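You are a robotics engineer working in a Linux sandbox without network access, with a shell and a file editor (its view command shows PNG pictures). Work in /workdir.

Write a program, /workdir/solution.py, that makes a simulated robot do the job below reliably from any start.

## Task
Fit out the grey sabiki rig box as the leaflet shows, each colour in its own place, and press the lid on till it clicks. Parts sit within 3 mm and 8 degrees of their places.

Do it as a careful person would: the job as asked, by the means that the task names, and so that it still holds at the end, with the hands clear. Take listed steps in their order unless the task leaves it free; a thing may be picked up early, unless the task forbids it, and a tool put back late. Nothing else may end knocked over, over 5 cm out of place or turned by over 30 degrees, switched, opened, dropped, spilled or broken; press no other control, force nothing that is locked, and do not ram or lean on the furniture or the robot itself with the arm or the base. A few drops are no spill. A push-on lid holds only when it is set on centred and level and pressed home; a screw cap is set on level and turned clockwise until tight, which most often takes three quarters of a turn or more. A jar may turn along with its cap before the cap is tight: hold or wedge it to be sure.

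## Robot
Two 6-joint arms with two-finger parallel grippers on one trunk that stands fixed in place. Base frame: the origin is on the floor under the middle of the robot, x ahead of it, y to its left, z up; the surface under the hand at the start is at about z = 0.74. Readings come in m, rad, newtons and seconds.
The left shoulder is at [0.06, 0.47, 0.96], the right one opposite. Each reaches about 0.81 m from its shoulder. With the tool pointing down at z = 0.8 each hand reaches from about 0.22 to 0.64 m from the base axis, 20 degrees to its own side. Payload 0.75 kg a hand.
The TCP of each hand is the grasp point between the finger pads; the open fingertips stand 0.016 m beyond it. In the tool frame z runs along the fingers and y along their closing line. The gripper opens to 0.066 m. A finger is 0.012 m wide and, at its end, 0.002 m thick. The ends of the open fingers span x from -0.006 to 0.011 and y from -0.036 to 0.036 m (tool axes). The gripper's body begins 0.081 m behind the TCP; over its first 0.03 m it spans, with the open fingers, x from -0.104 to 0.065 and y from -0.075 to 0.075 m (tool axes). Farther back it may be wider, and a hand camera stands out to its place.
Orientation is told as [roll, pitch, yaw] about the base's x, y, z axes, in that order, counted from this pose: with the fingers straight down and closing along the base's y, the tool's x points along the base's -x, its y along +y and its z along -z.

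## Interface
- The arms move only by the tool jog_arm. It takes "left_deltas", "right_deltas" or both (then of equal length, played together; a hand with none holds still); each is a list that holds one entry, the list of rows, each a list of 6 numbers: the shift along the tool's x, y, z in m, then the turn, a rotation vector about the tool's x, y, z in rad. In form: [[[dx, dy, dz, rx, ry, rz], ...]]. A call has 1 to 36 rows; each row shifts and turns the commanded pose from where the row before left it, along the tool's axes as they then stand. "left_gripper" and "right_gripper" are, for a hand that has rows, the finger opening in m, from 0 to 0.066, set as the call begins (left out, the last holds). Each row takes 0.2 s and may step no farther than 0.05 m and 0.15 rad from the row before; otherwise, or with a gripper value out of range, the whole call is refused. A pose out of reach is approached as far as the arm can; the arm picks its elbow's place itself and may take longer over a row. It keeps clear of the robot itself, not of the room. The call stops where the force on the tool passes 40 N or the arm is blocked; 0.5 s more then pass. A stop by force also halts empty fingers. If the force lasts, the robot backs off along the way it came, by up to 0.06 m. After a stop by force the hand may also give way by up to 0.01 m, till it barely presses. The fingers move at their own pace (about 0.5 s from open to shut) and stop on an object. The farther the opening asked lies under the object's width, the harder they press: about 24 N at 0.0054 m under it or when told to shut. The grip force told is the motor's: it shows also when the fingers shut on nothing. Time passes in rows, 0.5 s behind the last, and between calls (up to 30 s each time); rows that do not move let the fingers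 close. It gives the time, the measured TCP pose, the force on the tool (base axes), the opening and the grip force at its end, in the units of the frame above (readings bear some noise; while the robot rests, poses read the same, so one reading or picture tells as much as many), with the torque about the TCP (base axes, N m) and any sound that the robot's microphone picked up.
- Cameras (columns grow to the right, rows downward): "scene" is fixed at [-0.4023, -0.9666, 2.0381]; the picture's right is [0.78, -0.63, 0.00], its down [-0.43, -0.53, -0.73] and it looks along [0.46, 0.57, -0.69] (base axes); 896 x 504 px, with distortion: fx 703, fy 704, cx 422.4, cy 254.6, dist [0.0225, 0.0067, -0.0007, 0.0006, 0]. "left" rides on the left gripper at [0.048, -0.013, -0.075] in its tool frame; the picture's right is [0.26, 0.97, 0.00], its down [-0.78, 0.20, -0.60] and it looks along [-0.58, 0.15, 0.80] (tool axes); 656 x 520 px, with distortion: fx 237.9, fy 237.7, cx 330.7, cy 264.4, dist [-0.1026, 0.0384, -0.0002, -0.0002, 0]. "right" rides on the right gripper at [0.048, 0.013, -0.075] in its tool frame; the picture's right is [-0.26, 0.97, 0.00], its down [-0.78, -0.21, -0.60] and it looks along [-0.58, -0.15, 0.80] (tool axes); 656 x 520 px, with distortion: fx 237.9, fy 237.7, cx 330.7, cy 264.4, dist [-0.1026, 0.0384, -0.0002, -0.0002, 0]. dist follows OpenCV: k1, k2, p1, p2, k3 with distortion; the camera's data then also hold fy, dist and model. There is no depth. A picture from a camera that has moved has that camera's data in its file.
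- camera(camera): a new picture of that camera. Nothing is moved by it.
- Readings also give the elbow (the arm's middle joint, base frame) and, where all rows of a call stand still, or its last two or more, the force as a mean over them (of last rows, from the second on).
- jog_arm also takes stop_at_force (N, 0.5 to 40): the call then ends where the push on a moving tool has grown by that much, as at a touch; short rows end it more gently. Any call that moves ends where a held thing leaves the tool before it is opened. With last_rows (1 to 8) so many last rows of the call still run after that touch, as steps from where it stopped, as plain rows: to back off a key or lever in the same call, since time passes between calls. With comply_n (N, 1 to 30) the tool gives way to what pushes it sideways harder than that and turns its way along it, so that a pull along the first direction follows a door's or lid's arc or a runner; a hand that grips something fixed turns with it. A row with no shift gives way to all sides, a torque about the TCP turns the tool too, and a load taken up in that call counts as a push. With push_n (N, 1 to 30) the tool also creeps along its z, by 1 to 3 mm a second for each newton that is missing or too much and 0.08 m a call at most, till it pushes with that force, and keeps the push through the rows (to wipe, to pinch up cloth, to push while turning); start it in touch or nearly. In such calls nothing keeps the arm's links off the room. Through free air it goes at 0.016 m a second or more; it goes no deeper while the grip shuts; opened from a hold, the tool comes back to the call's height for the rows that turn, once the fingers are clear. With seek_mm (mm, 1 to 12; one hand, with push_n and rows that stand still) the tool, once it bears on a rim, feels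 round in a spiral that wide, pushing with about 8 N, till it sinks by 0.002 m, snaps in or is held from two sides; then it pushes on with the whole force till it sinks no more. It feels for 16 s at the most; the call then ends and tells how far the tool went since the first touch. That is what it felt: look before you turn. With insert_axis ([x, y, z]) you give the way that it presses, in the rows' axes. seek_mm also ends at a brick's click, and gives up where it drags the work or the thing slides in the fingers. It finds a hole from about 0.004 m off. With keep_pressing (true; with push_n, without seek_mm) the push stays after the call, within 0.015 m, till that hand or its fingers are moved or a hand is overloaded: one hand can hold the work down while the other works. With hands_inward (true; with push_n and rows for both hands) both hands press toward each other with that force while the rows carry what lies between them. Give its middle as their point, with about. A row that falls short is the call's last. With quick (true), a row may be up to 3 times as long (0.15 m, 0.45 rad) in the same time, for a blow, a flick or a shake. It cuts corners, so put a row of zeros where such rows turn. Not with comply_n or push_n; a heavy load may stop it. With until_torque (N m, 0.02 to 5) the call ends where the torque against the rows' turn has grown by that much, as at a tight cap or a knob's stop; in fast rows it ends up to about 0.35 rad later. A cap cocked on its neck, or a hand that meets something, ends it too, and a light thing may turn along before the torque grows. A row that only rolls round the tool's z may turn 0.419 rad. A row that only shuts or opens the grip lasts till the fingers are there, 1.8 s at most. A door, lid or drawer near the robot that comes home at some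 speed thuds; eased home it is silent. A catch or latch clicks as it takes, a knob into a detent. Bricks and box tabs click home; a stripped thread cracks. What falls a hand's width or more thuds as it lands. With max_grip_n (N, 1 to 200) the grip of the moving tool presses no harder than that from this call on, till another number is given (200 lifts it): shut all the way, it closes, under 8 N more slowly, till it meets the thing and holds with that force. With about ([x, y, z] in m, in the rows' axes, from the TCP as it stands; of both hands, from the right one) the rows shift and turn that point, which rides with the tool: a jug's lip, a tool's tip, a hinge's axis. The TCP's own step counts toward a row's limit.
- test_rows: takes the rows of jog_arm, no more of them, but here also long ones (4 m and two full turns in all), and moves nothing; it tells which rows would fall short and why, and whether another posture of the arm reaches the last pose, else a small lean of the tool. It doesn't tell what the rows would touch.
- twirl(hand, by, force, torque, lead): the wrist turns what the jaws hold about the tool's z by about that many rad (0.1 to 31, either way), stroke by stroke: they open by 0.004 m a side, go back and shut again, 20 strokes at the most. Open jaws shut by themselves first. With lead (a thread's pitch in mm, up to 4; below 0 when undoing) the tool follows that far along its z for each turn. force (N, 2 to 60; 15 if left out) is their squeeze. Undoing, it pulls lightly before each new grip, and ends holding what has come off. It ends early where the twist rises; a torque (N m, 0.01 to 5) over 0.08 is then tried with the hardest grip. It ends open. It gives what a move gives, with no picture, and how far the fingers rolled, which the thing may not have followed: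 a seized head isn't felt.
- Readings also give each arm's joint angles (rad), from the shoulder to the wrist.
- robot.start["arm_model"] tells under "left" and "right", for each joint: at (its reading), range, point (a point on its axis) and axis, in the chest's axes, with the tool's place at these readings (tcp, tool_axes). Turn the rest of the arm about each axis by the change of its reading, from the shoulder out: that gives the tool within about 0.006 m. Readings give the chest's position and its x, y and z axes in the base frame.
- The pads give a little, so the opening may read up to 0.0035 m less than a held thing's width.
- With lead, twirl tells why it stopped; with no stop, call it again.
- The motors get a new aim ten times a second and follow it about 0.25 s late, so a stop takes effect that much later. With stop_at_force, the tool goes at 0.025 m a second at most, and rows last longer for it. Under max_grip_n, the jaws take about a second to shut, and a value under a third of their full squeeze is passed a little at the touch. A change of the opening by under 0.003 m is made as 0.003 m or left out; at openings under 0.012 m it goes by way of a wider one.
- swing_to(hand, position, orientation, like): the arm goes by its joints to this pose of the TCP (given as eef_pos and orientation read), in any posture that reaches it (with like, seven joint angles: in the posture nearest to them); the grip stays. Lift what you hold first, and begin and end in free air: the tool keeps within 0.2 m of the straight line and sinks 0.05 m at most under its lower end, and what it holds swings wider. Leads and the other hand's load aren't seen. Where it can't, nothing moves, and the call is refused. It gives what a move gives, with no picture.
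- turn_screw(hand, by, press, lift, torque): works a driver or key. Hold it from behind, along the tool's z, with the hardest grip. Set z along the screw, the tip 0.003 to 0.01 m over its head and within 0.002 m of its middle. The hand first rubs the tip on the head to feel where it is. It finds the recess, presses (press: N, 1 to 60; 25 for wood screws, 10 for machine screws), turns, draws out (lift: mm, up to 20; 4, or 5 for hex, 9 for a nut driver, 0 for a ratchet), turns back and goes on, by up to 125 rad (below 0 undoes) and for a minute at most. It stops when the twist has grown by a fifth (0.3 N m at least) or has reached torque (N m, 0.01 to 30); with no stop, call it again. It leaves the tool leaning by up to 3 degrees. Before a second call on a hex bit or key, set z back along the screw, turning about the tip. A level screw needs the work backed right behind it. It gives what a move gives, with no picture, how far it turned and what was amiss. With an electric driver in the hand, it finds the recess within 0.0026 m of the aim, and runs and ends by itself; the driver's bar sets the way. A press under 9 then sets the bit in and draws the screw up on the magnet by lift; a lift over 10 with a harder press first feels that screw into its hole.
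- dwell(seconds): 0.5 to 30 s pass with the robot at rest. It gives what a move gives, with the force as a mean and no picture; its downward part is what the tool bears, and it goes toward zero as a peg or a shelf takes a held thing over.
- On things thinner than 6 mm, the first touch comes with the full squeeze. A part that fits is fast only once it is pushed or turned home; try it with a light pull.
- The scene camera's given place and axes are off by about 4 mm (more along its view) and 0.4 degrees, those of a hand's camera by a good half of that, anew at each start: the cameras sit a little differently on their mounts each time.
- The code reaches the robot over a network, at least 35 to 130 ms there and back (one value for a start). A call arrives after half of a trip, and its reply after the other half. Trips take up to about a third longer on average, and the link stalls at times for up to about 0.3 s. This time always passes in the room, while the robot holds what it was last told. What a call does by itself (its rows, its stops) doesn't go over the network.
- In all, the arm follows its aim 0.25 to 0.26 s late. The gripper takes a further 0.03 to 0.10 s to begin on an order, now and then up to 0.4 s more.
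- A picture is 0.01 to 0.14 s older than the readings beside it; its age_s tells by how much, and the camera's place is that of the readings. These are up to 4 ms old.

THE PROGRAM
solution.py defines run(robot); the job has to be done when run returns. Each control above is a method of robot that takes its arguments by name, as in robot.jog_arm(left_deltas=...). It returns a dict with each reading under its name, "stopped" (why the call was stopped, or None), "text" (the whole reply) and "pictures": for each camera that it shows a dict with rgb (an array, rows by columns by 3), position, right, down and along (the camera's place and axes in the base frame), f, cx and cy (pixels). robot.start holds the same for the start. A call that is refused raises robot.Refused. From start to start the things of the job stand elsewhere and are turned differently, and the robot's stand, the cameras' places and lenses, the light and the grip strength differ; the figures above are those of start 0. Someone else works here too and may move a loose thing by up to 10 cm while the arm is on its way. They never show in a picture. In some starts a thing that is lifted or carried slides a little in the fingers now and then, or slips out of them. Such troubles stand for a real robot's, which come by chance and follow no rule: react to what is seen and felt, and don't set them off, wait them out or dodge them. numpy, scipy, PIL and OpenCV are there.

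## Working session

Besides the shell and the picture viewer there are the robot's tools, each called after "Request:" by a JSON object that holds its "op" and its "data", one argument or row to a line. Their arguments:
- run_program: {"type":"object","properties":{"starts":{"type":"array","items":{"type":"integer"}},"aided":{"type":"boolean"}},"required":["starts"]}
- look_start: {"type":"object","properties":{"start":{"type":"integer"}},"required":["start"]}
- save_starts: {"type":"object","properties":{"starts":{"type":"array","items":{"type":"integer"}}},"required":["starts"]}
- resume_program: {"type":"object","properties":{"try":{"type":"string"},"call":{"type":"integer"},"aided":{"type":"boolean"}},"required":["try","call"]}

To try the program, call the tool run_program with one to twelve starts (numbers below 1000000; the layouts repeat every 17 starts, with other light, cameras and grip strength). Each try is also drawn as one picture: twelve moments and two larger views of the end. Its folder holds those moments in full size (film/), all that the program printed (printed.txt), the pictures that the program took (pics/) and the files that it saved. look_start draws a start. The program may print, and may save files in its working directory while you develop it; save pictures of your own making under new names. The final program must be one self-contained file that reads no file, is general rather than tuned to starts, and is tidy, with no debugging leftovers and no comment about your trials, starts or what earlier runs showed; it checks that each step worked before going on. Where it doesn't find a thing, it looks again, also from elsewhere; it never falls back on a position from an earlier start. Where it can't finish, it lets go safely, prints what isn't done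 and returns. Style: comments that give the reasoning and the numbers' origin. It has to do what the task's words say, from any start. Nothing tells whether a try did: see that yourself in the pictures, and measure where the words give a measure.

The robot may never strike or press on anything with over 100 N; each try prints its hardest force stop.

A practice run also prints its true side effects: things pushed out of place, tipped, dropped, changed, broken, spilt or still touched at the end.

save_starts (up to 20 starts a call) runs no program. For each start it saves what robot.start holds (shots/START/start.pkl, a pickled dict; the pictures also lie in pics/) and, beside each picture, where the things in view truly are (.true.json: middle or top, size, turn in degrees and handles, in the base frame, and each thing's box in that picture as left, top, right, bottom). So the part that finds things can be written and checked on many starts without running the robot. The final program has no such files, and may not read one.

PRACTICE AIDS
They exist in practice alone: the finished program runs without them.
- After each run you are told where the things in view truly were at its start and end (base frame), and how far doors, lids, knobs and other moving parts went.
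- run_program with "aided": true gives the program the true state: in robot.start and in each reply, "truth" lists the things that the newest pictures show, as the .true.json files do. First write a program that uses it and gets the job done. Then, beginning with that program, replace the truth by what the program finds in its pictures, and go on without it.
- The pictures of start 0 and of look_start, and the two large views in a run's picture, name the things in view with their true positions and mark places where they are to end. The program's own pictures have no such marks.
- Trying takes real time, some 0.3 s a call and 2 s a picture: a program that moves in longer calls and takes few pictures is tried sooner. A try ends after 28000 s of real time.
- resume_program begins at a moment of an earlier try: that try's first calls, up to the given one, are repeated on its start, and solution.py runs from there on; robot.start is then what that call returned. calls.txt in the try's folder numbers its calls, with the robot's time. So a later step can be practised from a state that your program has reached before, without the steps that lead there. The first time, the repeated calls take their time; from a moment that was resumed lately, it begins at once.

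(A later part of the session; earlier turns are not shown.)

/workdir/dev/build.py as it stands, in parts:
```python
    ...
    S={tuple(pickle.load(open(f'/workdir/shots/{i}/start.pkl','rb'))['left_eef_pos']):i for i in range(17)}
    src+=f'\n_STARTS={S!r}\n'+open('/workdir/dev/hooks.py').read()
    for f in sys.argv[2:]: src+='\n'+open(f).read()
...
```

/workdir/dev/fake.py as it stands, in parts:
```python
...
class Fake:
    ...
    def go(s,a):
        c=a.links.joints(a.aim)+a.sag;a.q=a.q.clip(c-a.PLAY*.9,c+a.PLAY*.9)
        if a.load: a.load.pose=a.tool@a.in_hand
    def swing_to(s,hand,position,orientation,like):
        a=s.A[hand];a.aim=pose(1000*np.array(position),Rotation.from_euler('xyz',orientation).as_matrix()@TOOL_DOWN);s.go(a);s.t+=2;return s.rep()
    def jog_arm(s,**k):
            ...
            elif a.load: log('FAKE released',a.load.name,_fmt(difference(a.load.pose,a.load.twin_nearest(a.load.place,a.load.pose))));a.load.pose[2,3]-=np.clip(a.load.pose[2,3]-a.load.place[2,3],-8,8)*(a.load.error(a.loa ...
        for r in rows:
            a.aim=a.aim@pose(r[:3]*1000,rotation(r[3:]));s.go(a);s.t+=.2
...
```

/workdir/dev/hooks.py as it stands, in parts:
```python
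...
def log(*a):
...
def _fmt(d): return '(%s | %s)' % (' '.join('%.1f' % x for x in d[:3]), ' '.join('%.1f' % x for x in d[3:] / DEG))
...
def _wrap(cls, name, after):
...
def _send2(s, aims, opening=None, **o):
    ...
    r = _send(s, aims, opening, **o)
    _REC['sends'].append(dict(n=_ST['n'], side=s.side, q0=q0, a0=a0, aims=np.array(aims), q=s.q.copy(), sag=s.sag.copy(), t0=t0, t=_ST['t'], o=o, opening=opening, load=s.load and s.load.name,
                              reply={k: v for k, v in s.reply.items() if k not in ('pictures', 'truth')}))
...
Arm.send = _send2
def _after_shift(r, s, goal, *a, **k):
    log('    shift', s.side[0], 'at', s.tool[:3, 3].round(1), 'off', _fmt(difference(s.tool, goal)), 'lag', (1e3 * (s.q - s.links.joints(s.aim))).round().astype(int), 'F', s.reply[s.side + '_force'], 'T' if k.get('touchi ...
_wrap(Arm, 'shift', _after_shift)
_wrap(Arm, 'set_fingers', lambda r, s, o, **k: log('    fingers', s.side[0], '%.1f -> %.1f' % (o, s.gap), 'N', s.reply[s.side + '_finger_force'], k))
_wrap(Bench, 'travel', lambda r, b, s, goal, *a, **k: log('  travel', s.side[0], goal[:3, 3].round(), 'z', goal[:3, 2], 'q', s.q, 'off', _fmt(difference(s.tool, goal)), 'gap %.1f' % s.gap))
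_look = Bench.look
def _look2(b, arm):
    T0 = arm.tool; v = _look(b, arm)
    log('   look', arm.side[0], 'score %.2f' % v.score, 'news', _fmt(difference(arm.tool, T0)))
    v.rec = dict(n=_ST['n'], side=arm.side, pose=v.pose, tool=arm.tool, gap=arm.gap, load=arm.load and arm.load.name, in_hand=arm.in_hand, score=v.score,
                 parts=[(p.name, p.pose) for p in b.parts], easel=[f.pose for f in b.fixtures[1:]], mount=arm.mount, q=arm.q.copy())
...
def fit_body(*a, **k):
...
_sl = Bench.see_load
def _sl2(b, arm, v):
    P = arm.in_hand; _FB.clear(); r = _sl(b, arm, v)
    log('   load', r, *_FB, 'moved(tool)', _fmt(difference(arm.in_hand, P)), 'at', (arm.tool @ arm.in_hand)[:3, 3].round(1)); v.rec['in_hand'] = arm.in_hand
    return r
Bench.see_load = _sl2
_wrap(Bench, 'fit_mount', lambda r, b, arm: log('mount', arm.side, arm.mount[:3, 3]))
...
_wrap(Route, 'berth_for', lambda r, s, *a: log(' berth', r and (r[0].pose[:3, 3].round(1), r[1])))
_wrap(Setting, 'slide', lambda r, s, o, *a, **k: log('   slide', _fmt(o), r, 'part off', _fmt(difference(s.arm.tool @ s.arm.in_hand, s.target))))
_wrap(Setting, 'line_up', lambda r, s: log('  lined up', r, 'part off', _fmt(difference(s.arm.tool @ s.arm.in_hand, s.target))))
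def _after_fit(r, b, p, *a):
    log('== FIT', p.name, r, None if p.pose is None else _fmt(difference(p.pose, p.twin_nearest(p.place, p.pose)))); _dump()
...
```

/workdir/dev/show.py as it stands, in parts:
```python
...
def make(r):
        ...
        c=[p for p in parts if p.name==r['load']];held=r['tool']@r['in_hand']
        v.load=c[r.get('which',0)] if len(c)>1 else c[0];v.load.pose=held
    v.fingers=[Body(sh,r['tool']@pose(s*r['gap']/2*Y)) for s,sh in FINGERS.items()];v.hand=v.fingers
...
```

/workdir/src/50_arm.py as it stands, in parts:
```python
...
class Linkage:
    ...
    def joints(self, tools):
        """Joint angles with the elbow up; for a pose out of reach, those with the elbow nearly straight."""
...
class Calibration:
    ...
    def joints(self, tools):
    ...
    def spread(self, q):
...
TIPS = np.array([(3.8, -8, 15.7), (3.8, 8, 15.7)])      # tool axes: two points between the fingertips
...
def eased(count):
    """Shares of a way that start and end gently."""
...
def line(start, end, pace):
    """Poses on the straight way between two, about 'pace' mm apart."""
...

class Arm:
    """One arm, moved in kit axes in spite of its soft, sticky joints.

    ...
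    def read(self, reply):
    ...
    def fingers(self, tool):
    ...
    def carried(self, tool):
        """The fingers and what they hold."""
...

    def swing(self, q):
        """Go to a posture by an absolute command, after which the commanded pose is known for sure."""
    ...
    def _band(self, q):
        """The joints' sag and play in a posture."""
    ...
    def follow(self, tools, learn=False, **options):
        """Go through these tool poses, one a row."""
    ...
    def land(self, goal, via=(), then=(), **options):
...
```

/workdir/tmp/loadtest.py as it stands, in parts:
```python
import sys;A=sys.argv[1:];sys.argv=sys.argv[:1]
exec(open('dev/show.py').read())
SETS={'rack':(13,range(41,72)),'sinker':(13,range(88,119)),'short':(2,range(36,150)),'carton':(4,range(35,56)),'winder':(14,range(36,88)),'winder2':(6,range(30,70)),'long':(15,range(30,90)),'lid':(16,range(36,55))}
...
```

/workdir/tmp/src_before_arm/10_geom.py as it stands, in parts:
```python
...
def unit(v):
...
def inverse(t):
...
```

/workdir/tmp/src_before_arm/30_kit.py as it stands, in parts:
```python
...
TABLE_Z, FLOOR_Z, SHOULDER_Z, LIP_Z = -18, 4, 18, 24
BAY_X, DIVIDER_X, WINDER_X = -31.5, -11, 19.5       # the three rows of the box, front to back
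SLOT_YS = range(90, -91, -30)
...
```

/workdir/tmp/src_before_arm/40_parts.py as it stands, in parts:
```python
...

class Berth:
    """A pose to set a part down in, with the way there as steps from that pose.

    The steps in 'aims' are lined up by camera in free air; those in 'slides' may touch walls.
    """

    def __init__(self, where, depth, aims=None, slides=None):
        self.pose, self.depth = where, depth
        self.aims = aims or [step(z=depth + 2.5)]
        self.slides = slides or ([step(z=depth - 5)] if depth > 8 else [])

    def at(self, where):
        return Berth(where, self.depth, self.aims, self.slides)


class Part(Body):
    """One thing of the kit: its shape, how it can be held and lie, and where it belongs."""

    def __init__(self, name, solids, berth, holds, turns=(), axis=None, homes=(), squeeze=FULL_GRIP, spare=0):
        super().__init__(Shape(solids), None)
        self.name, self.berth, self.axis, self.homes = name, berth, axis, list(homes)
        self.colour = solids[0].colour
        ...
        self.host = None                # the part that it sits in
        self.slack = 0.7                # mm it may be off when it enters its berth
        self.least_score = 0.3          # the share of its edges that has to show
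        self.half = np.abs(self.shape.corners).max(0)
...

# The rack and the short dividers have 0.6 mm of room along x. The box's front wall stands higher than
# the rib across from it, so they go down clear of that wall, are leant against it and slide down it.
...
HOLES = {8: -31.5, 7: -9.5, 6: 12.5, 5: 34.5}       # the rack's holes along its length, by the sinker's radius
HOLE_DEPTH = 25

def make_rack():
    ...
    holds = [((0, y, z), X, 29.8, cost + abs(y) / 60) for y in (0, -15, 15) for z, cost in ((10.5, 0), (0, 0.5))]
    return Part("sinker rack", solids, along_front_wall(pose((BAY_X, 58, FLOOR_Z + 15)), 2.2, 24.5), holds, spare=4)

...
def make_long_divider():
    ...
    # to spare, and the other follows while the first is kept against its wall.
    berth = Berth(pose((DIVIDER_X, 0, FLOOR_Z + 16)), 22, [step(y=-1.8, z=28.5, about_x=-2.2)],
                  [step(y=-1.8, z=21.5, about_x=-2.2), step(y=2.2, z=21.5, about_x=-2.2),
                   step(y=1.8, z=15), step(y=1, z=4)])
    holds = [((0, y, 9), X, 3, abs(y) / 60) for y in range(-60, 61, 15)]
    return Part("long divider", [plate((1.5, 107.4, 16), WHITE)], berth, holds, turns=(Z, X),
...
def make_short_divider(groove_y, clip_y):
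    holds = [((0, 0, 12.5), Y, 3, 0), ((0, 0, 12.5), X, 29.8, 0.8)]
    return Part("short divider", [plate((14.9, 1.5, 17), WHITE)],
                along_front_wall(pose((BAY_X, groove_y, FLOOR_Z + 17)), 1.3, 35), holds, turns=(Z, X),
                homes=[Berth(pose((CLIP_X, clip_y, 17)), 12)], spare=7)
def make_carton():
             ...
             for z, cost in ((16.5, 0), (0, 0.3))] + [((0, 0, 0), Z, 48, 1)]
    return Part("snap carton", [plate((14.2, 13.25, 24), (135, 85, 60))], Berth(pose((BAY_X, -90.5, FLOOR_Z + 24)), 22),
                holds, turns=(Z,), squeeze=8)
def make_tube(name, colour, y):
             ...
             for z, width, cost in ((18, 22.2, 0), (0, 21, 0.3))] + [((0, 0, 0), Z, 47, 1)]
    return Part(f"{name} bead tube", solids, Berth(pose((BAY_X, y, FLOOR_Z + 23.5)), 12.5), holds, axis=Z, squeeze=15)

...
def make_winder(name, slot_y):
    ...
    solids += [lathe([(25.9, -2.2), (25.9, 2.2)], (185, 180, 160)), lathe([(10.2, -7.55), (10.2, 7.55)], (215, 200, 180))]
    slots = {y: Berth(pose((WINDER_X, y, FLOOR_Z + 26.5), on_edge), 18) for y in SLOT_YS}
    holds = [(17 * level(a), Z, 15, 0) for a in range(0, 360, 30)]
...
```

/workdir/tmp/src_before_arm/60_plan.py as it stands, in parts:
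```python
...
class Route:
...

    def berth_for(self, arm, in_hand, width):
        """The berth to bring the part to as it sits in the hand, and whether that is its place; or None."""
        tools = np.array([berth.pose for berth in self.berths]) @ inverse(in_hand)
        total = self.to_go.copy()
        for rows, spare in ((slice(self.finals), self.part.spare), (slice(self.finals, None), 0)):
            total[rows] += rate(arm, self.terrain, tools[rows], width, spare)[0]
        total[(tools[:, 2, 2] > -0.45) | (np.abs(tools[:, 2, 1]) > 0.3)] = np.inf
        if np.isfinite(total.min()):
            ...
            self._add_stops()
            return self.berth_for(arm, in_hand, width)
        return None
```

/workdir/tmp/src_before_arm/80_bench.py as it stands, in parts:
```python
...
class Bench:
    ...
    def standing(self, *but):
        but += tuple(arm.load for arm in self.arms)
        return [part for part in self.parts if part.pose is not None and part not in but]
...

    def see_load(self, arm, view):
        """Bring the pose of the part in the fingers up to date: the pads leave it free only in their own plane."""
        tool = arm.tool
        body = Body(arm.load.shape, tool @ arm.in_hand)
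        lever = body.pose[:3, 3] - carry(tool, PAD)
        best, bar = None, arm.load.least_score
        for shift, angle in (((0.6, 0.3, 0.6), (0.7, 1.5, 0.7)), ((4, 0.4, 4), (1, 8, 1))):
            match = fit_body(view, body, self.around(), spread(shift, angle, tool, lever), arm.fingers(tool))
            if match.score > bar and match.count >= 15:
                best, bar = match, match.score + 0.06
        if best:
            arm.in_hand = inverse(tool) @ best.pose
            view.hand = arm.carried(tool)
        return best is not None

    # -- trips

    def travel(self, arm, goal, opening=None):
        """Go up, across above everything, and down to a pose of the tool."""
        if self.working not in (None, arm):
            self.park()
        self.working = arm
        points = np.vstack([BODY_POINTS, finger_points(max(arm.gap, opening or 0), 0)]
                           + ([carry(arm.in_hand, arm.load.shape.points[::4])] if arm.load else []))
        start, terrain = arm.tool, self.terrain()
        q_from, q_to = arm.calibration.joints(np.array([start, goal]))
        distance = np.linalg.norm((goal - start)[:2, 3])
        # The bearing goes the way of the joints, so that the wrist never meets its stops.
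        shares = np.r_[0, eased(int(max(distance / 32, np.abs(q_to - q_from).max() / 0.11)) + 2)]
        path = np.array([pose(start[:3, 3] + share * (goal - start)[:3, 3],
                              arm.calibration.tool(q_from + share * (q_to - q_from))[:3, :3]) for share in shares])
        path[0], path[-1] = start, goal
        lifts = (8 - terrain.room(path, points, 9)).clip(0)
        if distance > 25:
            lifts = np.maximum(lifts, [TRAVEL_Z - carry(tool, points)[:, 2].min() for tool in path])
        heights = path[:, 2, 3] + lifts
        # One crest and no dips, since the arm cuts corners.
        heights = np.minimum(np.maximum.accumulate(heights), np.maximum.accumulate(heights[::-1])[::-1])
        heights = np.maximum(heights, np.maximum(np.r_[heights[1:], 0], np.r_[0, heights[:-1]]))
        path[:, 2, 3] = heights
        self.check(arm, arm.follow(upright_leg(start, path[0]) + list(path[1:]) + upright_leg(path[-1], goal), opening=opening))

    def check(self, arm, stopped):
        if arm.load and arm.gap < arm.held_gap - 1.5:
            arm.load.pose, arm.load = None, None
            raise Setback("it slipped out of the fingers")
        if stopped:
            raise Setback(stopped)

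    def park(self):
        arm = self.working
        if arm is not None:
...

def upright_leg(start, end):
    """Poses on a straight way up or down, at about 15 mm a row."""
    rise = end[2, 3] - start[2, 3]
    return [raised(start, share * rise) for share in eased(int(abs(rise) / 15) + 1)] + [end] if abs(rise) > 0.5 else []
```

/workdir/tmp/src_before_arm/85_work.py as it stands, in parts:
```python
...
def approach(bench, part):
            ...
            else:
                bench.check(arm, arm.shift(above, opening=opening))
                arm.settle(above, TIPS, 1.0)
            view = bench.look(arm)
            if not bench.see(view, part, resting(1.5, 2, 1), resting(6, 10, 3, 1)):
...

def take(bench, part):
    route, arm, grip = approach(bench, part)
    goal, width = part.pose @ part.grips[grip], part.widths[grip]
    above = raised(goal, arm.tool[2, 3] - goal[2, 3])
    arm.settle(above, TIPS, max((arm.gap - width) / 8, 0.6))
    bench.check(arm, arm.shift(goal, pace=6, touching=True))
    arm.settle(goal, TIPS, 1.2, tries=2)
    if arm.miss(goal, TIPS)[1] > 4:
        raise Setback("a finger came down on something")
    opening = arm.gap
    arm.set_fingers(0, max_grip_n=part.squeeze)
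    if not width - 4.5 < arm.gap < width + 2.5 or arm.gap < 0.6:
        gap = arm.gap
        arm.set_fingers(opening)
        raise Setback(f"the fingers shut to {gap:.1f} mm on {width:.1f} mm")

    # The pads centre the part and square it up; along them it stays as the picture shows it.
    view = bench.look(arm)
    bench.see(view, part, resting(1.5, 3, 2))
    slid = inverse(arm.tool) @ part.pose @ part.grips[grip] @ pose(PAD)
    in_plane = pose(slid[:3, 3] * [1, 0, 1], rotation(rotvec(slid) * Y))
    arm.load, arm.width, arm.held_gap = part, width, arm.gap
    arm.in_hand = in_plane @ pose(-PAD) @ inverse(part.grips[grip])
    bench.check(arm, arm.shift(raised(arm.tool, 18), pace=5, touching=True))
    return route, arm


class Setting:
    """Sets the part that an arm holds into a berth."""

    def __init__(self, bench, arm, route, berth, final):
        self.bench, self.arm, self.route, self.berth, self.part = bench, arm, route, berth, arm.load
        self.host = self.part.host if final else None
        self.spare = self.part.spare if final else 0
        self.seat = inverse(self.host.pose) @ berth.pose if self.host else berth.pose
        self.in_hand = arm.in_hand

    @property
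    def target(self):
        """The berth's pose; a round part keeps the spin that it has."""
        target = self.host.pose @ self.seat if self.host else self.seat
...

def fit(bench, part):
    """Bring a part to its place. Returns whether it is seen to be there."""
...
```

```bash
cd /workdir && python3 - <<'E'
import re
def sub(path, old, new, count=1):
    s=open(path).read(); assert old in s, (path, old); open(path,'w').write(s.replace(old,new,count))
def between(path, a, b, new):
    s=open(path).read(); i=s.index(a); j=s.index(b,i) if b else len(s); open(path,'w').write(s[:i]+new+s[j:])
P='src/40_parts.py'
between(P,'class Berth:','class Part(Body)','''class Berth:
    """A pose to set a part down in, this deep under its rim, with the way there as steps from that pose.

    The first step is lined up by camera in free air; on the later ones the part may touch walls.
    """

    def __init__(self, where, depth, way=None):
        self.pose, self.depth = where, depth
        self.way = way or [step(z=z) for z in (depth + 2.5, depth - 4.5) if z > 1.5] + [step(z=-0.5)]

    def at(self, where):
        return Berth(where, self.depth, self.way)

    def down_to(self, height):
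        """The way, ended at this height."""
        way = np.array(self.way)
        end = np.array([np.interp(-height, -way[:, 2], column) for column in way.T])
        return [point for point in way if point[2] > height + 1.2] + [end]


''')
between(P,'# The rack and the short dividers have','HOLES =','''def in_front_row(y, half_height, room):
    """A berth between the front wall and the rail, for a part that has this much room each way along x.

    The wall stands 20 mm over the floor, the ribs across 12 mm and the rail 6 mm. So the part passes one rim
    at a time, keeping off the wall and the corners at first, and is then leant on the wall to pass the rail.
    """
    clear, lean, inward = 2.1 - room, 2.5 * room - 4, -y / 90
    return Berth(pose((BAY_X, y, FLOOR_Z + half_height)), 20,
                 [step(clear, inward, 22.5), step(clear, inward, 16), step(clear / 2, 0, 13.5), step(clear / 2, 0, 8.5),
                  step(lean, 0, 7.2), step(lean, 0, 2.5), step(lean / 3, 0, -0.5)])


''')
sub(P,'HOLE_DEPTH = 25','HOLE_DEPTH = 23.5')
sub(P,'along_front_wall(pose((BAY_X, 58, FLOOR_Z + 15)), 2.2, 24.5)','in_front_row(58, 15, 0.6)')
between(P,'    berth = Berth(pose((DIVIDER_X','    holds = [((0, y, 9)','''    berth = Berth(pose((DIVIDER_X, 0, FLOOR_Z + 16)), 20,
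                  [step(y=-1.8, z=26.5, about_x=-2.2), step(y=-1.8, z=19.8, about_x=-2.2),
                   step(y=2.4, z=19, about_x=-2.2), step(y=2.2, z=13), step(y=1, z=2), step(z=-0.5)])
''')
sub(P,'''    return Part("short divider", [plate((14.9, 1.5, 17), WHITE)],
                along_front_wall(pose((BAY_X, groove_y, FLOOR_Z + 17)), 1.3, 35), holds, turns=(Z, X),''',
'''    return Part("short divider", [plate((14.9, 1.5, 17), WHITE)], in_front_row(groove_y, 17, 0.6), holds, turns=(Z, X),''')
sub(P,'Berth(pose((BAY_X, -90.5, FLOOR_Z + 24)), 22),','in_front_row(-90.5, 24, 1.3),')
sub(P,'FLOOR_Z + 23.5)), 12.5)','FLOOR_Z + 23.5)), 10.5)')
sub(P,'on_edge), 18) for','on_edge), 16) for')
sub(P,'''        self.slack = 0.7                # mm it may be off when it enters its berth
''','')
sub('src/30_kit.py','-31.5, -11, 19.5 ','-31.5, -11, 20   ')
sub('src/50_arm.py','class Arm:','''class Load:
    """A part in the fingers, with its width between the pads and what the opening reads on it."""

    def __init__(self, part, where, width, gap):
        self.part, self.width, self.gap = part, width, gap
        self.seat = where       # tool axes: where it was gripped, or last seen to slide to
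        self.pose = where       # and where the newest picture shows it


class Arm:''')
L='src/60_plan.py'
sub(L,'def berth_for(self, arm, in_hand, width):','def berth_for(self, arm):')
sub(L,'@ inverse(in_hand)','@ inverse(arm.load.pose)')
sub(L,'tools[rows], width, spare)[0]\n        total[(','tools[rows], arm.load.width, spare)[0]\n        total[(')
sub(L,'self.berth_for(arm, in_hand, width)','self.berth_for(arm)')
B='src/80_bench.py'
sub(B,'but += tuple(arm.load for arm in self.arms)','but += tuple(arm.load.part for arm in self.arms if arm.load)')
between(B,'    def see_load(self','    # -- trips','''    def see_load(self, arm, view):
        """Bring the pose of the part in the fingers up to date.

        One camera can hardly tell how far a small part is. But the pads leave it free only in their own plane,
        so the likely slips are tried one by one: along the fingers, downward, round the pads, and any of these.
        """
        tool, load = arm.tool, arm.load
        down = unit(-tool[2, :3] * [1, 0, 1])
        trials = [(0 * Z, (0.5, 0.3, 0.6), 1.2)]
        trials += [(far * way, (0.5, 0.3, 2.5), 2) for way in [Z] + [down] * bool(down[2] < 0.97) for far in (-4, 4, 10)]
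        trials += [(0 * Z, (0.8, 0.3, 1.5), 12), (6 * down, (0.8, 0.3, 3), 12), (4 * down, (4, 0.4, 5), 10)]
        best, bar = None, load.part.least_score
        for slip, shift, angle in trials:
            body = Body(load.part.shape, tool @ pose(slip) @ load.seat)
            cov = spread(shift, (0.7, angle, 0.7), tool, body.pose[:3, 3] - carry(tool, PAD))
            match = fit_body(view, body, self.around(), cov, arm.fingers(tool))
            if match.score > bar and match.count >= 15:
                best, bar, slipped = match, match.score + 0.05, angle > 1.5
        if best:
            load.pose = inverse(tool) @ best.pose
            load.seat = load.pose if slipped else load.seat
            view.hand = arm.carried(tool)
        return best is not None

''')
between(B,'    def travel(self','    def park(self','''    def travel(self, arm, goal, opening=None):
        """Go up, across above everything, and down to a pose of the tool."""
        if self.working not in (None, arm):
            self.park()
        self.working = arm
        if not arm.aim_known:
            arm.shift(raised(arm.tool, max(150 - arm.tool[2, 3], 0)))
            arm.swing(arm.q)
        points = np.vstack([BODY_POINTS, finger_points(max(arm.gap, opening or 0), 0), arm.load_points()])
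        start, end, terrain = arm.tool, raised(goal, arm.DROP), self.terrain()
        q_from, q_to = arm.calibration.joints(np.array([start, end]))
        distance = np.linalg.norm((end - start)[:2, 3])
        # The bearing goes the way of the joints, so that the wrist never meets its stops.
        shares = np.r_[0, eased(int(max(distance / 32, np.abs(q_to - q_from).max() / 0.11)) + 2)]
        path = np.array([pose(start[:3, 3] + share * (end - start)[:3, 3],
                              arm.calibration.tool(q_from + share * (q_to - q_from))[:3, :3]) for share in shares])
        path[0], path[-1] = start, end
        lifts = (8 - terrain.room(path, points, 9)).clip(0)
        if distance > 25:
            lifts = np.maximum(lifts, [TRAVEL_Z - carry(tool, points)[:, 2].min() for tool in path])
        heights = path[:, 2, 3] + lifts
        # One crest and no dips, since the arm cuts corners.
        heights = np.minimum(np.maximum.accumulate(heights), np.maximum.accumulate(heights[::-1])[::-1])
        path[:, 2, 3] = np.maximum(heights, np.maximum(np.r_[heights[1:], 0], np.r_[0, heights[:-1]]))
        self.check(arm, arm.land(goal, line(start, path[0], 12) + list(path), opening=opening))

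    def check(self, arm, stopped):
        if arm.load and arm.gap < arm.load.gap - 1.5:
            arm.load.part.pose, arm.load = None, None
            raise Setback("it slipped out of the fingers")
        if stopped:
            raise Setback(stopped)

''')
between(B,'\n\ndef upright_leg',None,'')
sub('src/50_arm.py','    def swing(self, q):','''    def load_points(self):
        return carry(self.load.pose, self.load.part.shape.points[::4]) if self.load else np.zeros((0, 3))

    def swing(self, q):''')
W='src/85_work.py'
sub(W,'''                bench.check(arm, arm.shift(above, opening=opening))
                arm.settle(above, TIPS, 1.0)
''','''                bench.check(arm, arm.land(above, opening=opening))
''')
between(W,'def take(bench','def fit(bench','''def take(bench, part):
    route, arm, grip = approach(bench, part)
    goal, width = part.pose @ part.grips[grip], part.widths[grip]
    above = raised(goal, arm.tool[2, 3] - goal[2, 3])
    bench.check(arm, arm.land(above, then=line(above, goal, 3)))
    if arm.miss(goal, TIPS)[1] > 4:
        raise Setback("a finger came down on something")
    opening = arm.gap
    arm.set_fingers(0, max_grip_n=part.squeeze)
    if not width - 4.5 < arm.gap < width + 2.5 or arm.gap < 0.6:
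        gap = arm.gap
        arm.set_fingers(opening)
        raise Setback(f"the fingers shut to {gap:.1f} mm on {width:.1f} mm")

    # The pads centre the part and square it up; along them it stays as the picture shows it.
    view = bench.look(arm)
    bench.see(view, part, resting(1, 3, 1.5))
    slid = inverse(arm.tool) @ part.pose @ part.grips[grip] @ pose(PAD)
    in_plane = pose(slid[:3, 3] * [1, 0, 1], rotation(rotvec(slid) * Y))
    arm.load = Load(part, in_plane @ pose(-PAD) @ inverse(part.grips[grip]), width, arm.gap)
    bench.check(arm, arm.shift(raised(arm.tool, 18), pace=4))
    return route, arm


# Where the camera says a part is lined up and yet it sits on a rim, these shifts (mm) are tried in turn.
GROPING = [step(), step()] + [step(*(radius * level(a))[:2]) for radius, first in ((0.9, 0), (1.7, 45))
                              for a in np.add(first, (0, 180, 90, 270))]


class Setting:
    """Sets the part that an arm holds into a berth."""

    def __init__(self, bench, arm, route, berth, final):
        self.bench, self.arm, self.route, self.berth = bench, arm, route, berth
        self.load, self.part, self.planned = arm.load, arm.load.part, arm.load.pose
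        self.host = self.part.host if final else None
        self.spare = self.part.spare if final else 0
        self.seat = inverse(self.host.pose) @ berth.pose if self.host else berth.pose

    @property
    def target(self):
        """The berth's pose; a round part keeps the spin that it has."""
        target = self.host.pose @ self.seat if self.host else self.seat
        return self.part.twin_nearest(target, self.arm.tool @ self.load.pose)

    def tool_at(self, offset):
        return nudged(self.target, offset) @ inverse(self.load.pose)

    def miss(self, offset):
        """How far the part's underside is from a step of the way: sideways, and in height."""
        corners = self.part.half * np.array(list(itertools.product((-1, 1), repeat=3)))
        underside = corners[np.argsort(corners @ self.target[2, :3])[:4]]
        return self.arm.miss(self.tool_at(offset), carry(self.load.pose, underside))

    def look(self):
        """Returns False if the part has slid so far that the plan has to be made anew."""
        view = self.bench.look(self.arm)
        self.bench.see_load(self.arm, view)
        if self.host:
            self.bench.see(view, self.host, resting(0.5, 0.5, 0.3, 0.2))
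        distance, angle = self.part.error(self.load.pose, self.planned)
        return distance < 6 and angle < 6

    def hover(self):
        """Arrive high enough that neither the arm's error nor a slip on the way makes the part touch."""
        tool = nudged(self.berth.pose, self.berth.way[0] + step(z=13)) @ inverse(self.load.pose)
        room = self.route.terrain.room(tool[None], self.arm.load_points(), 5)[0]
        self.bench.travel(self.arm, raised(tool, max(8 - room, 0)))
        return self.look()

    def line_up(self):
        entry = self.berth.way[0]
        for _ in range(4):
            self.bench.check(self.arm, self.arm.land(self.tool_at(entry)))
            if not self.look():
                return False
            sideways, height = self.miss(entry)
            if sideways < 1.1 and abs(height) < 1.5:
                break
        return True

    def lowest(self):
        """How low the fingers can take the part, and how far they can open there."""
        for height in np.r_[-0.5, np.arange(0.5, self.spare + 1)]:
            tool = self.tool_at(step(z=max(height, 0)))
            opening = rate(self.arm, self.route.terrain, tool[None], self.load.width)[1][0]
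            if opening:
                return height, opening
        return self.spare - 0.5, opening_for(self.load.width, FITS[-1][0])

    def passes(self, offset):
        """Whether the part has got down to a step of the way, if need be with a push against friction."""
        if self.miss(offset)[1] > 2:
            self.bench.check(self.arm, self.arm.shift(self.tool_at(offset + step(z=-2.5)), pace=2))
        return self.miss(offset)[1] < 2.2

    def go_in(self, height, aside):
        arm = self.arm
        way = [offset + aside for offset in self.berth.down_to(height)]
        tools = [self.tool_at(offset) for offset in way]
        for number in range(1, len(way)):
            path = line(tools[number - 1], tools[number], 1.3 if way[number][2] > self.berth.depth - 9 else 2.5)
            self.bench.check(arm, arm.land(tools[0], then=path) if number == 1 else arm.follow(path))
            if not self.passes(way[number]):
                self.bench.check(arm, arm.shift(tools[0], pace=4))
                return False
        return True

    def let_go(self, opening):
        arm, part, bench = self.arm, self.part, self.bench
        part.pose = self.target
        arm.set_fingers(opening)
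        arm.load = None
        bench.check(arm, arm.shift(clear_of(bench.terrain(), arm.tool, opening, 15), pace=4))
        if not bench.see(bench.look(arm), part, resting(1, 1.5, 1.5, 1), spread(4, 8)):
            part.pose = None

    def carry_out(self):
        if self.hover():
            for aside in GROPING:
                if not self.line_up():
                    break
                height, opening = self.lowest()
                if self.go_in(height, aside):
                    self.let_go(opening)
                    return True
        return False


def put(bench, arm, route):
    for _ in range(3):
        choice = route.berth_for(arm)
        if choice and Setting(bench, arm, route, *choice).carry_out():
            return
    raise Setback("it does not go in")


''')
H='dev/hooks.py'
between(H,'def _after_shift','_wrap(Arm, \'set_fingers\'','''def _after_follow(r, s, tools, learn=False, **k):
    log('    ' + ('land ' if learn else 'move '), s.side[0], 'at', s.tool[:3, 3].round(1), 'off', _fmt(difference(s.tool, tools[-1])), 'lag', (1e3 * (s.q - s.links.joints(s.aim))).round().astype(int), 'sag', (1e3 * s.sag).round().astype(int), 'F', s.reply[s.side + '_force'], 'gap %.1f' % s.gap)
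    _ST['goal'] = tools[-1]
_wrap(Arm, 'follow', _after_follow)
''')
sub(H,'load=s.load and s.load.name','load=s.load and s.load.part.name')
sub(H,"'news', _fmt(difference(arm.tool, T0)))","'news', _fmt(difference(arm.tool, T0)), 'off', _fmt(difference(arm.tool, _ST['goal'])))")
sub(H,"load=arm.load and arm.load.name, in_hand=arm.in_hand,","load=arm.load and arm.load.part.name, which=arm.load and int(arm.load.part.name == 'short divider' and arm.load.part.berth.pose[1, 3] < 0), in_hand=arm.load and arm.load.pose,")
between(H,'def _sl2','Bench.see_load =','''def _sl2(b, arm, v):
    L = arm.load; P = L.seat; _FB.clear(); r = _sl(b, arm, v)
    log('   load', r, *_FB, 'SLIPPED' if L.seat is not P else '', 'from seat', _fmt(difference(L.pose, P)), 'at', (arm.tool @ L.pose)[:3, 3].round(1)); v.rec['in_hand'] = L.pose
    return r
''')
between(H,"_wrap(Setting, 'slide'",'def _after_fit','''_wrap(Setting, 'passes', lambda r, s, o, *a, **k: log('   passes', _fmt(o), r, 'part off', _fmt(difference(s.arm.tool @ s.load.pose, s.target))))
_wrap(Setting, 'line_up', lambda r, s: log('  lined up', r, 'part off', _fmt(difference(s.arm.tool @ s.load.pose, s.target))))
''')
sub(H,"'q', s.q, 'off', _fmt(difference(s.tool, goal)), 'gap %.1f' % s.gap))","'q', s.q))")
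F='dev/fake.py'
sub(F,'c=a.links.joints(a.aim)+a.sag;a.q=a.q.clip(c-a.PLAY*.9,c+a.PLAY*.9)','sag,play=a._band(a.q);c=a.links.joints(pose(s.noise)@a.aim)+sag;a.q=a.q.clip(c-play*.9,c+play*.9)')
sub(F,'if a.load: a.load.pose=a.tool@a.in_hand','if a.load: a.load.pose=a.tool@a.in_hand\n    noise=np.zeros(3)')
sub(F,"        for r in rows:","        s.noise=np.random.normal(size=3)*.45\n        for r in rows:")
sub('dev/show.py',"v.load=c[r.get('which',0)] if","v.load=c[r.get('which') or 0] if")
E
python3 dev/build.py dev dev/e1.py && time python3 dev/fake.py 13; grep -E "FIT|PRINT|Trace|Error|FAKE|END" tmp/fake/log.txt; sed -n 25,80p tmp/fake/log.txt | cut -c1-200
```

```text
1810 lines
  46   73.0 FAKE released sinker rack (-1.4 -0.4 0.3 | 0.0 0.2 -0.0)
  49   76.2 == FIT sinker rack True (-1.2 -0.5 -0.1 | -0.3 -0.2 -0.0)
  63  103.0 FAKE released 16 mm sinker (-1.5 0.6 -0.5 | 0.2 -0.2 -0.2)
  66  106.4 == FIT 16 mm sinker True (-1.3 0.3 -0.5 | 0.6 0.3 0.0)
  80  132.0 FAKE released 14 mm sinker (0.7 0.1 -0.8 | -0.0 -0.5 -0.2)
  83  135.4 == FIT 14 mm sinker True (1.0 0.1 -0.2 | 0.7 -0.8 0.0)
 113  177.2 FAKE released 12 mm sinker (0.9 -0.5 -1.3 | -2.6 -3.6 -0.2)
 116  180.6 == FIT 12 mm sinker True (0.2 0.0 -0.1 | -0.0 -0.1 0.1)
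 132  207.4 FAKE released 10 mm sinker (0.2 0.1 -0.5 | -0.3 -0.6 0.2)
 135  210.8 == FIT 10 mm sinker True (0.2 0.2 0.1 | 0.6 0.2 -0.0)
 157  250.4 FAKE released long divider (-0.5 -0.1 -3.6 | -0.4 -0.0 0.0)
 160  254.0 == FIT long divider True (-0.6 -0.0 -0.2 | -0.2 0.3 -0.0)
 175  282.4 FAKE released short divider (-107.8 -25.9 -5.7 | 0.6 1.0 -0.8)
 192  305.4 FAKE released short divider (-108.4 -26.4 -5.4 | 0.8 0.3 -0.2)
 209  328.4 FAKE released short divider (-108.2 -26.9 -5.7 | 0.9 -0.5 0.6)
 227  354.6 FAKE released short divider (-1.8 -1.8 8.5 | 1.1 -0.5 0.5)
 230  357.2 == FIT short divider True (-1.7 -1.6 0.8 | 1.0 -0.6 0.6)
 251  393.8 FAKE released short divider (-0.5 1.3 0.1 | 0.1 0.5 0.0)
 254  396.8 == FIT short divider True (-0.1 1.1 -0.5 | -0.3 0.1 -0.3)
 274  428.4 FAKE released snap carton (-0.7 -0.5 -1.2 | 0.0 0.1 -0.0)
 277  431.8 == FIT snap carton True (-0.9 -1.0 0.8 | -0.6 0.9 -0.2)
 292  461.4 FAKE released pink bead tube (-0.2 -0.0 -0.9 | 0.1 -0.2 -0.2)
 295  464.8 == FIT pink bead tube True (-0.3 -0.5 -0.1 | -1.1 0.1 -0.0)
 310  494.2 FAKE released green bead tube (0.2 0.4 0.7 | 0.5 -0.1 -0.4)
 313  497.4 == FIT green bead tube True (-0.1 -0.1 -0.2 | -1.1 0.8 -0.0)
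 329  532.6 FAKE released purple winder (-0.4 91.0 -0.1 | 0.1 0.4 0.1)
 350  580.4 FAKE released purple winder (-1.0 0.1 -0.1 | 0.0 0.1 0.0)
 353  584.0 == FIT purple winder True (-1.0 0.1 -0.5 | 0.1 0.2 -0.2)
 368  616.4 FAKE released blue winder (-0.1 59.8 0.4 | 0.2 0.3 0.0)
 388  658.8 FAKE released blue winder (-0.2 0.1 0.2 | -0.0 0.0 0.0)
 391  662.4 == FIT blue winder True (-0.2 0.1 0.2 | 0.1 -0.2 0.1)
 407  700.0 FAKE released teal winder (0.4 -0.6 -0.1 | 0.0 0.1 -0.1)
 410  703.6 == FIT teal winder True (0.5 -0.6 -0.1 | -0.1 0.3 -0.0)
 424  729.8 FAKE released green winder (0.2 -0.4 0.0 | 0.0 -0.3 0.1)
 427  733.4 == FIT green winder True (0.1 -0.3 0.0 | 0.3 -0.1 0.0)
 441  758.0 FAKE released yellow winder (0.2 -0.4 0.2 | -0.0 0.4 -0.0)
 444  761.6 == FIT yellow winder True (0.1 -0.6 0.3 | -0.6 -0.3 -0.0)
 459  792.0 FAKE released orange winder (-0.5 -0.0 -0.8 | -0.1 0.0 -0.0)
 462  795.6 == FIT orange winder True (-1.4 -0.1 0.8 | 0.2 -0.2 0.2)
 478  821.4 FAKE released red winder (-0.1 0.2 -0.4 | 0.0 -0.0 0.2)
 481  824.8 == FIT red winder True (-0.0 0.2 -0.1 | 0.2 -0.0 0.3)
 496  857.4 FAKE released lid (-1.0 -0.0 0.0 | 0.0 0.0 0.1)
 499  861.0 == FIT lid True (-0.9 -0.1 -0.1 | -0.0 0.2 0.2)
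 500  866.4 END
  20   28.8     land  r at [  20.3 -232.7  199.3] off (0.5 0.8 0.4 | 0.0 -0.0 -0.0) lag [-1  5  3  3  2 -5] sag [ 0  3 14 -1 -4 -2] F [0, 0, 0] gap 66.0
  20   28.8   travel r [  20. -234.  199.] z [ 0.64  0.   -0.77] q [ 0.64  0.25  1.67 -0.49  0.81  0.84]
  21   28.8    look r score 0.77 news (0.9 -0.2 1.0 | -0.1 -0.0 0.1) off (1.3 0.6 1.4 | -0.1 -0.1 0.1)
  22   32.8     land  r at [  4.7 -44.4 201.9] off (-0.1 -0.9 2.9 | 0.2 -0.2 -0.0) lag [-2 35  9  3  0 -4] sag [ 1  5 11 -1 -2 -2] F [0, 0, 0] gap 66.0
  22   32.8   travel r [  5. -44. 199.] z [ 0.64  0.   -0.77] q [ 0.95  0.7   0.93 -0.52  1.21  0.98]
  23   32.8    look r score 0.83 news (2.2 0.2 2.1 | -0.0 -0.1 -0.2) off (2.1 -0.7 5.1 | 0.2 -0.2 -0.2)
  24   36.2     land  r at [-136.5  -13.3  225.1] off (-0.3 0.2 0.3 | 0.1 -0.0 0.1) lag [-1 37  8 -3 -1 -5] sag [ 0  1 13 -1 -3 -1] F [0, 0, 0] gap 66.0
  24   36.2   travel r [-136.  -14.  225.] z [ 0.26  0.   -0.97] q [ 1.08  0.68  0.77 -0.17  1.68  0.97]
  25   36.2    look r score 0.66 news (1.1 0.4 0.6 | 0.1 0.0 -0.0) off (0.8 0.6 0.9 | 0.2 0.0 0.1)
  25   36.2  pick sinker rack ('left', np.int64(0), np.float64(29.8)) cost 0.03
  26   41.0     land  r at [-182.3 -333.8  218.2] off (0.6 1.1 -0.7 | 0.0 0.2 -0.1) lag [ 4  5  5 -3 -1 -2] sag [ 1  0 13  0 -4 -2] F [0, 0, 0] gap 66.0
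  26   41.0   travel r [-183. -335.  219.] z [ 0.13  0.02 -0.99] q [ 0.53 -0.24  2.03  0.    1.35  0.53]
  27   46.4     land  l at [-139.2   70.9   72.8] off (0.8 -0.3 -1.0 | 0.1 0.1 -0.0) lag [-5  8  1 -4  5  2] sag [-2  3 13  0  0  0] F [0, 0, 0] gap 43.8
  27   46.4   travel l [-140.   71.   74.] z [ 0.  0. -1.] q [ 0.94  0.61  1.45  0.01  1.09 -0.6 ]
  28   46.4    look l score 0.77 news (-2.5 3.4 -0.2 | -0.2 0.0 0.0) off (-1.6 3.1 -1.2 | -0.1 0.1 -0.0)
  28   46.4    see sinker rack True 0.88/343 0.88/343 moved (0.0 -0.0 -0.3 | -0.2 0.0 -0.0) at [-140.    75.    14.7]
  29   48.4     land  l at [-140.    71.7   50.6] off (-0.0 0.4 0.1 | 0.0 0.1 0.1) lag [-2  6  4 -3  5 -1] sag [-2  6 10  0  1 -1] F [0, 0, 0] gap 43.8
  30   48.4    look l score 0.77 news (-0.1 -0.4 -0.2 | 0.0 -0.0 -0.0) off (-0.1 0.1 -0.1 | 0.0 0.0 0.1)
  30   48.4    see sinker rack True 0.89/354 0.89/354 moved (0.0 -0.0 0.2 | 0.1 -0.1 -0.0) at [-140.   75.   15.]
  31   51.4     move  l at [-139.4   70.7   37.2] off (0.6 -0.5 0.7 | 0.0 -0.1 -0.0) lag [-4  7 -1  2  8 -4] sag [-2  6 10  0  1 -1] F [0, 0, 0] gap 43.8
  32   52.4     fingers l 0.0 -> 28.6 N 0 {'max_grip_n': 200}
  33   52.4    look l score 0.78 news (0.2 -0.2 0.2 | -0.1 -0.0 0.0) off (-0.3 -0.3 -0.9 | 0.0 -0.0 0.0)
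  33   52.4    see sinker rack True 0.88/324 moved (-0.3 0.2 -1.2 | 0.2 0.0 0.0) at [-140.3   75.2   13.8]
  34   54.2     move  l at [-139.8   70.    55.5] off (0.5 -0.9 1.9 | -0.2 -0.1 -0.0) lag [-2 38 14  0 -1 -1] sag [-2  6 10  0  1 -1] F [0, 0, 0] gap 28.6
  34   54.2  berth (array([-31.5,  58. ,  19. ]), np.True_)
  35   58.8     land  l at [-29.8  53.7  76.1] off (0.2 0.5 -0.2 | 0.0 -0.0 0.0) lag [-1  5  7 -4  3  2] sag [-2  6 10  0  1 -1] F [0, 0, 0] gap 28.6
  35   58.8   travel l [-30.  53.  76.] z [ 0. -0. -1.] q [ 0.8   0.94  0.81  0.01  1.39 -0.73]
  36   58.8    look l score 0.75 news (-0.6 0.0 -0.4 | 0.0 0.1 0.0) off (-0.5 0.5 -0.6 | 0.1 0.1 0.1)
  36   58.8    load True 0.90/324 0.90/324 0.90/324 0.90/324 0.90/324 0.90/324 0.90/324  from seat (-0.1 0.1 0.1 | -0.1 -0.1 0.0) at [-30.4  57.9  53.8]
  37   60.6     land  l at [-29.6  53.5  63.3] off (0.5 0.4 -0.1 | 0.0 -0.0 0.0) lag [-3  5  6  2  3 -1] sag [-2  5 12  0  0  0] F [0, 0, 0] gap 28.6
  38   60.6    look l score 0.75 news (-0.2 -0.1 -0.3 | 0.0 0.0 0.0) off (0.3 0.3 -0.4 | 0.0 -0.0 0.0)
  38   60.6    load True 0.91/324 0.91/324 0.91/324 0.91/324 0.91/324 0.91/324 0.91/324  from seat (-0.1 0.1 0.2 | -0.2 -0.1 -0.0) at [-29.7  57.7  41.1]
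  38   60.6   lined up True part off (1.8 -0.3 22.1 | 0.1 -0.1 0.1)
  39   63.8     move  l at [-29.6  52.6  57.6] off (0.4 -0.6 0.6 | -0.0 -0.0 0.1) lag [-3  9 -2 -3  8  4] sag [-2  6 12  0  0  0] F [0, 0, 0] gap 28.6
  39   63.8    passes (1.5 -0.6 16.0 | 0.0 0.0 0.0) True part off (1.9 -1.2 16.6 | -0.0 -0.0 0.1)
  40   65.2     move  l at [-30.1  53.2  57. ] off (0.6 -0.6 2.6 | -0.2 -0.2 0.1) lag [-2 42  4  0  4  4] sag [-2  6 12  0  0  0] F [0, 0, 0] gap 28.6
  41   66.6     move  l at [-30.8  54.   52.7] off (-0.1 0.2 0.7 | -0.0 -0.0 0.0) lag [-2  3  8  0  3  3] sag [-2  6 12  0  0  0] F [0, 0, 0] gap 28.6
  41   66.6    passes (0.8 0.0 13.5 | 0.0 0.0 0.0) True part off (0.7 0.2 11.7 | -0.0 -0.0 0.0)
  42   68.0     move  l at [-30.5  53.7  49.7] off (0.2 -0.1 0.2 | -0.0 -0.0 0.0) lag [-2  6  5  0  4  0] sag [-2  6 12  0  0  0] F [0, 0, 0] gap 28.6
  42   68.0    passes (0.8 0.0 8.5 | 0.0 0.0 0.0) True part off (1.0 -0.1 8.7 | -0.0 -0.0 0.0)
  43   69.2     move  l at [-33.9  53.6  50.8] off (0.1 -0.2 2.6 | -0.2 -0.2 0.0) lag [-5 38 12  0  0 -3] sag [-2  6 12  0  0  0] F [0, 0, 0] gap 28.6
  44   70.6     move  l at [-34.   53.7  45.7] off (-0.0 -0.1 -0.0 | -0.1 -0.1 0.0) lag [-2  4 22  0  0  0] sag [-2  6 12  0  0  0] F [0, 0, 0] gap 28.6
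  44   70.6    passes (-2.5 0.0 7.2 | 0.0 0.0 0.0) True part off (-2.5 -0.1 4.7 | -0.1 -0.1 0.0)
  45   71.8     move  l at [-33.5  53.1  43.1] off (0.5 -0.7 -0.3 | -0.0 -0.0 0.0) lag [-2 10 -1  0  6  0] sag [-2  6 12  0  0  0] F [0, 0, 0] gap 28.6
  45   71.8    passes (-2.5 0.0 2.5 | 0.0 0.0 0.0) True part off (-2.0 -0.7 2.2 | -0.0 -0.0 0.0)
  46   73.0     move  l at [-32.6  53.4  41.4] off (-0.2 -0.4 0.9 | -0.1 -0.1 0.0) lag [ 1  3 21  0  2  4] sag [-2  6 12  0  0  0] F [0, 0, 0] gap 28.6
  46   73.0    passes (-0.8 0.0 -0.5 | 0.0 0.0 0.0) True part off (-1.0 -0.4 0.4 | -0.1 -0.1 0.0)
  46   73.0 FAKE released sinker rack (-1.4 -0.4 0.3 | 0.0 0.2 -0.0)
  47   74.0     fingers l 43.8 -> 43.8 N 0 {}
  48   76.2     move  l at [-32.2  52.9  66.9] off (0.4 -0.6 2.1 | -0.2 -0.2 -0.0) lag [-2 42 19  0 -4 -1] sag [-2  6 12  0  0  0] F [0, 0, 0] gap 43.8
  49   76.2    look l score 0.68 news (0.3 0.1 -0.1 | 0.0 0.0 0.1) off (0.6 -0.5 2.0 | -0.2 -0.2 0.0)
  49   76.2    see sinker rack True 0.91/352 0.91/352 moved (-1.2 -0.5 -0.1 | -0.3 -0.2 -0.0) at [-32.7  57.5  18.9]
  49   76.2 == FIT sinker rack True (-1.2 -0.5 -0.1 | -0.3 -0.2 -0.0)
  49   76.2  pick 16 mm sinker ('left', np.int64(670), np.float64(16.0)) cost 0.06
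  50   81.4     land  l at [-152.9  268.8   86. ] off (0.5 0.4 0.3 | -0.0 -0.0 0.0) lag [-2  5  5 -4  4  1] sag [-2  6 12  0  0  0] F [0, 0, 0] gap 30.0
  50   81.4   travel l [-153.  268.   86.] z [ 0.09 -0.09 -0.99] q [ 0.62  0.11  2.23  0.05  0.67 -0.16]
real	2m55.999s
user	2m27.239s
sys	0m30.852s
```

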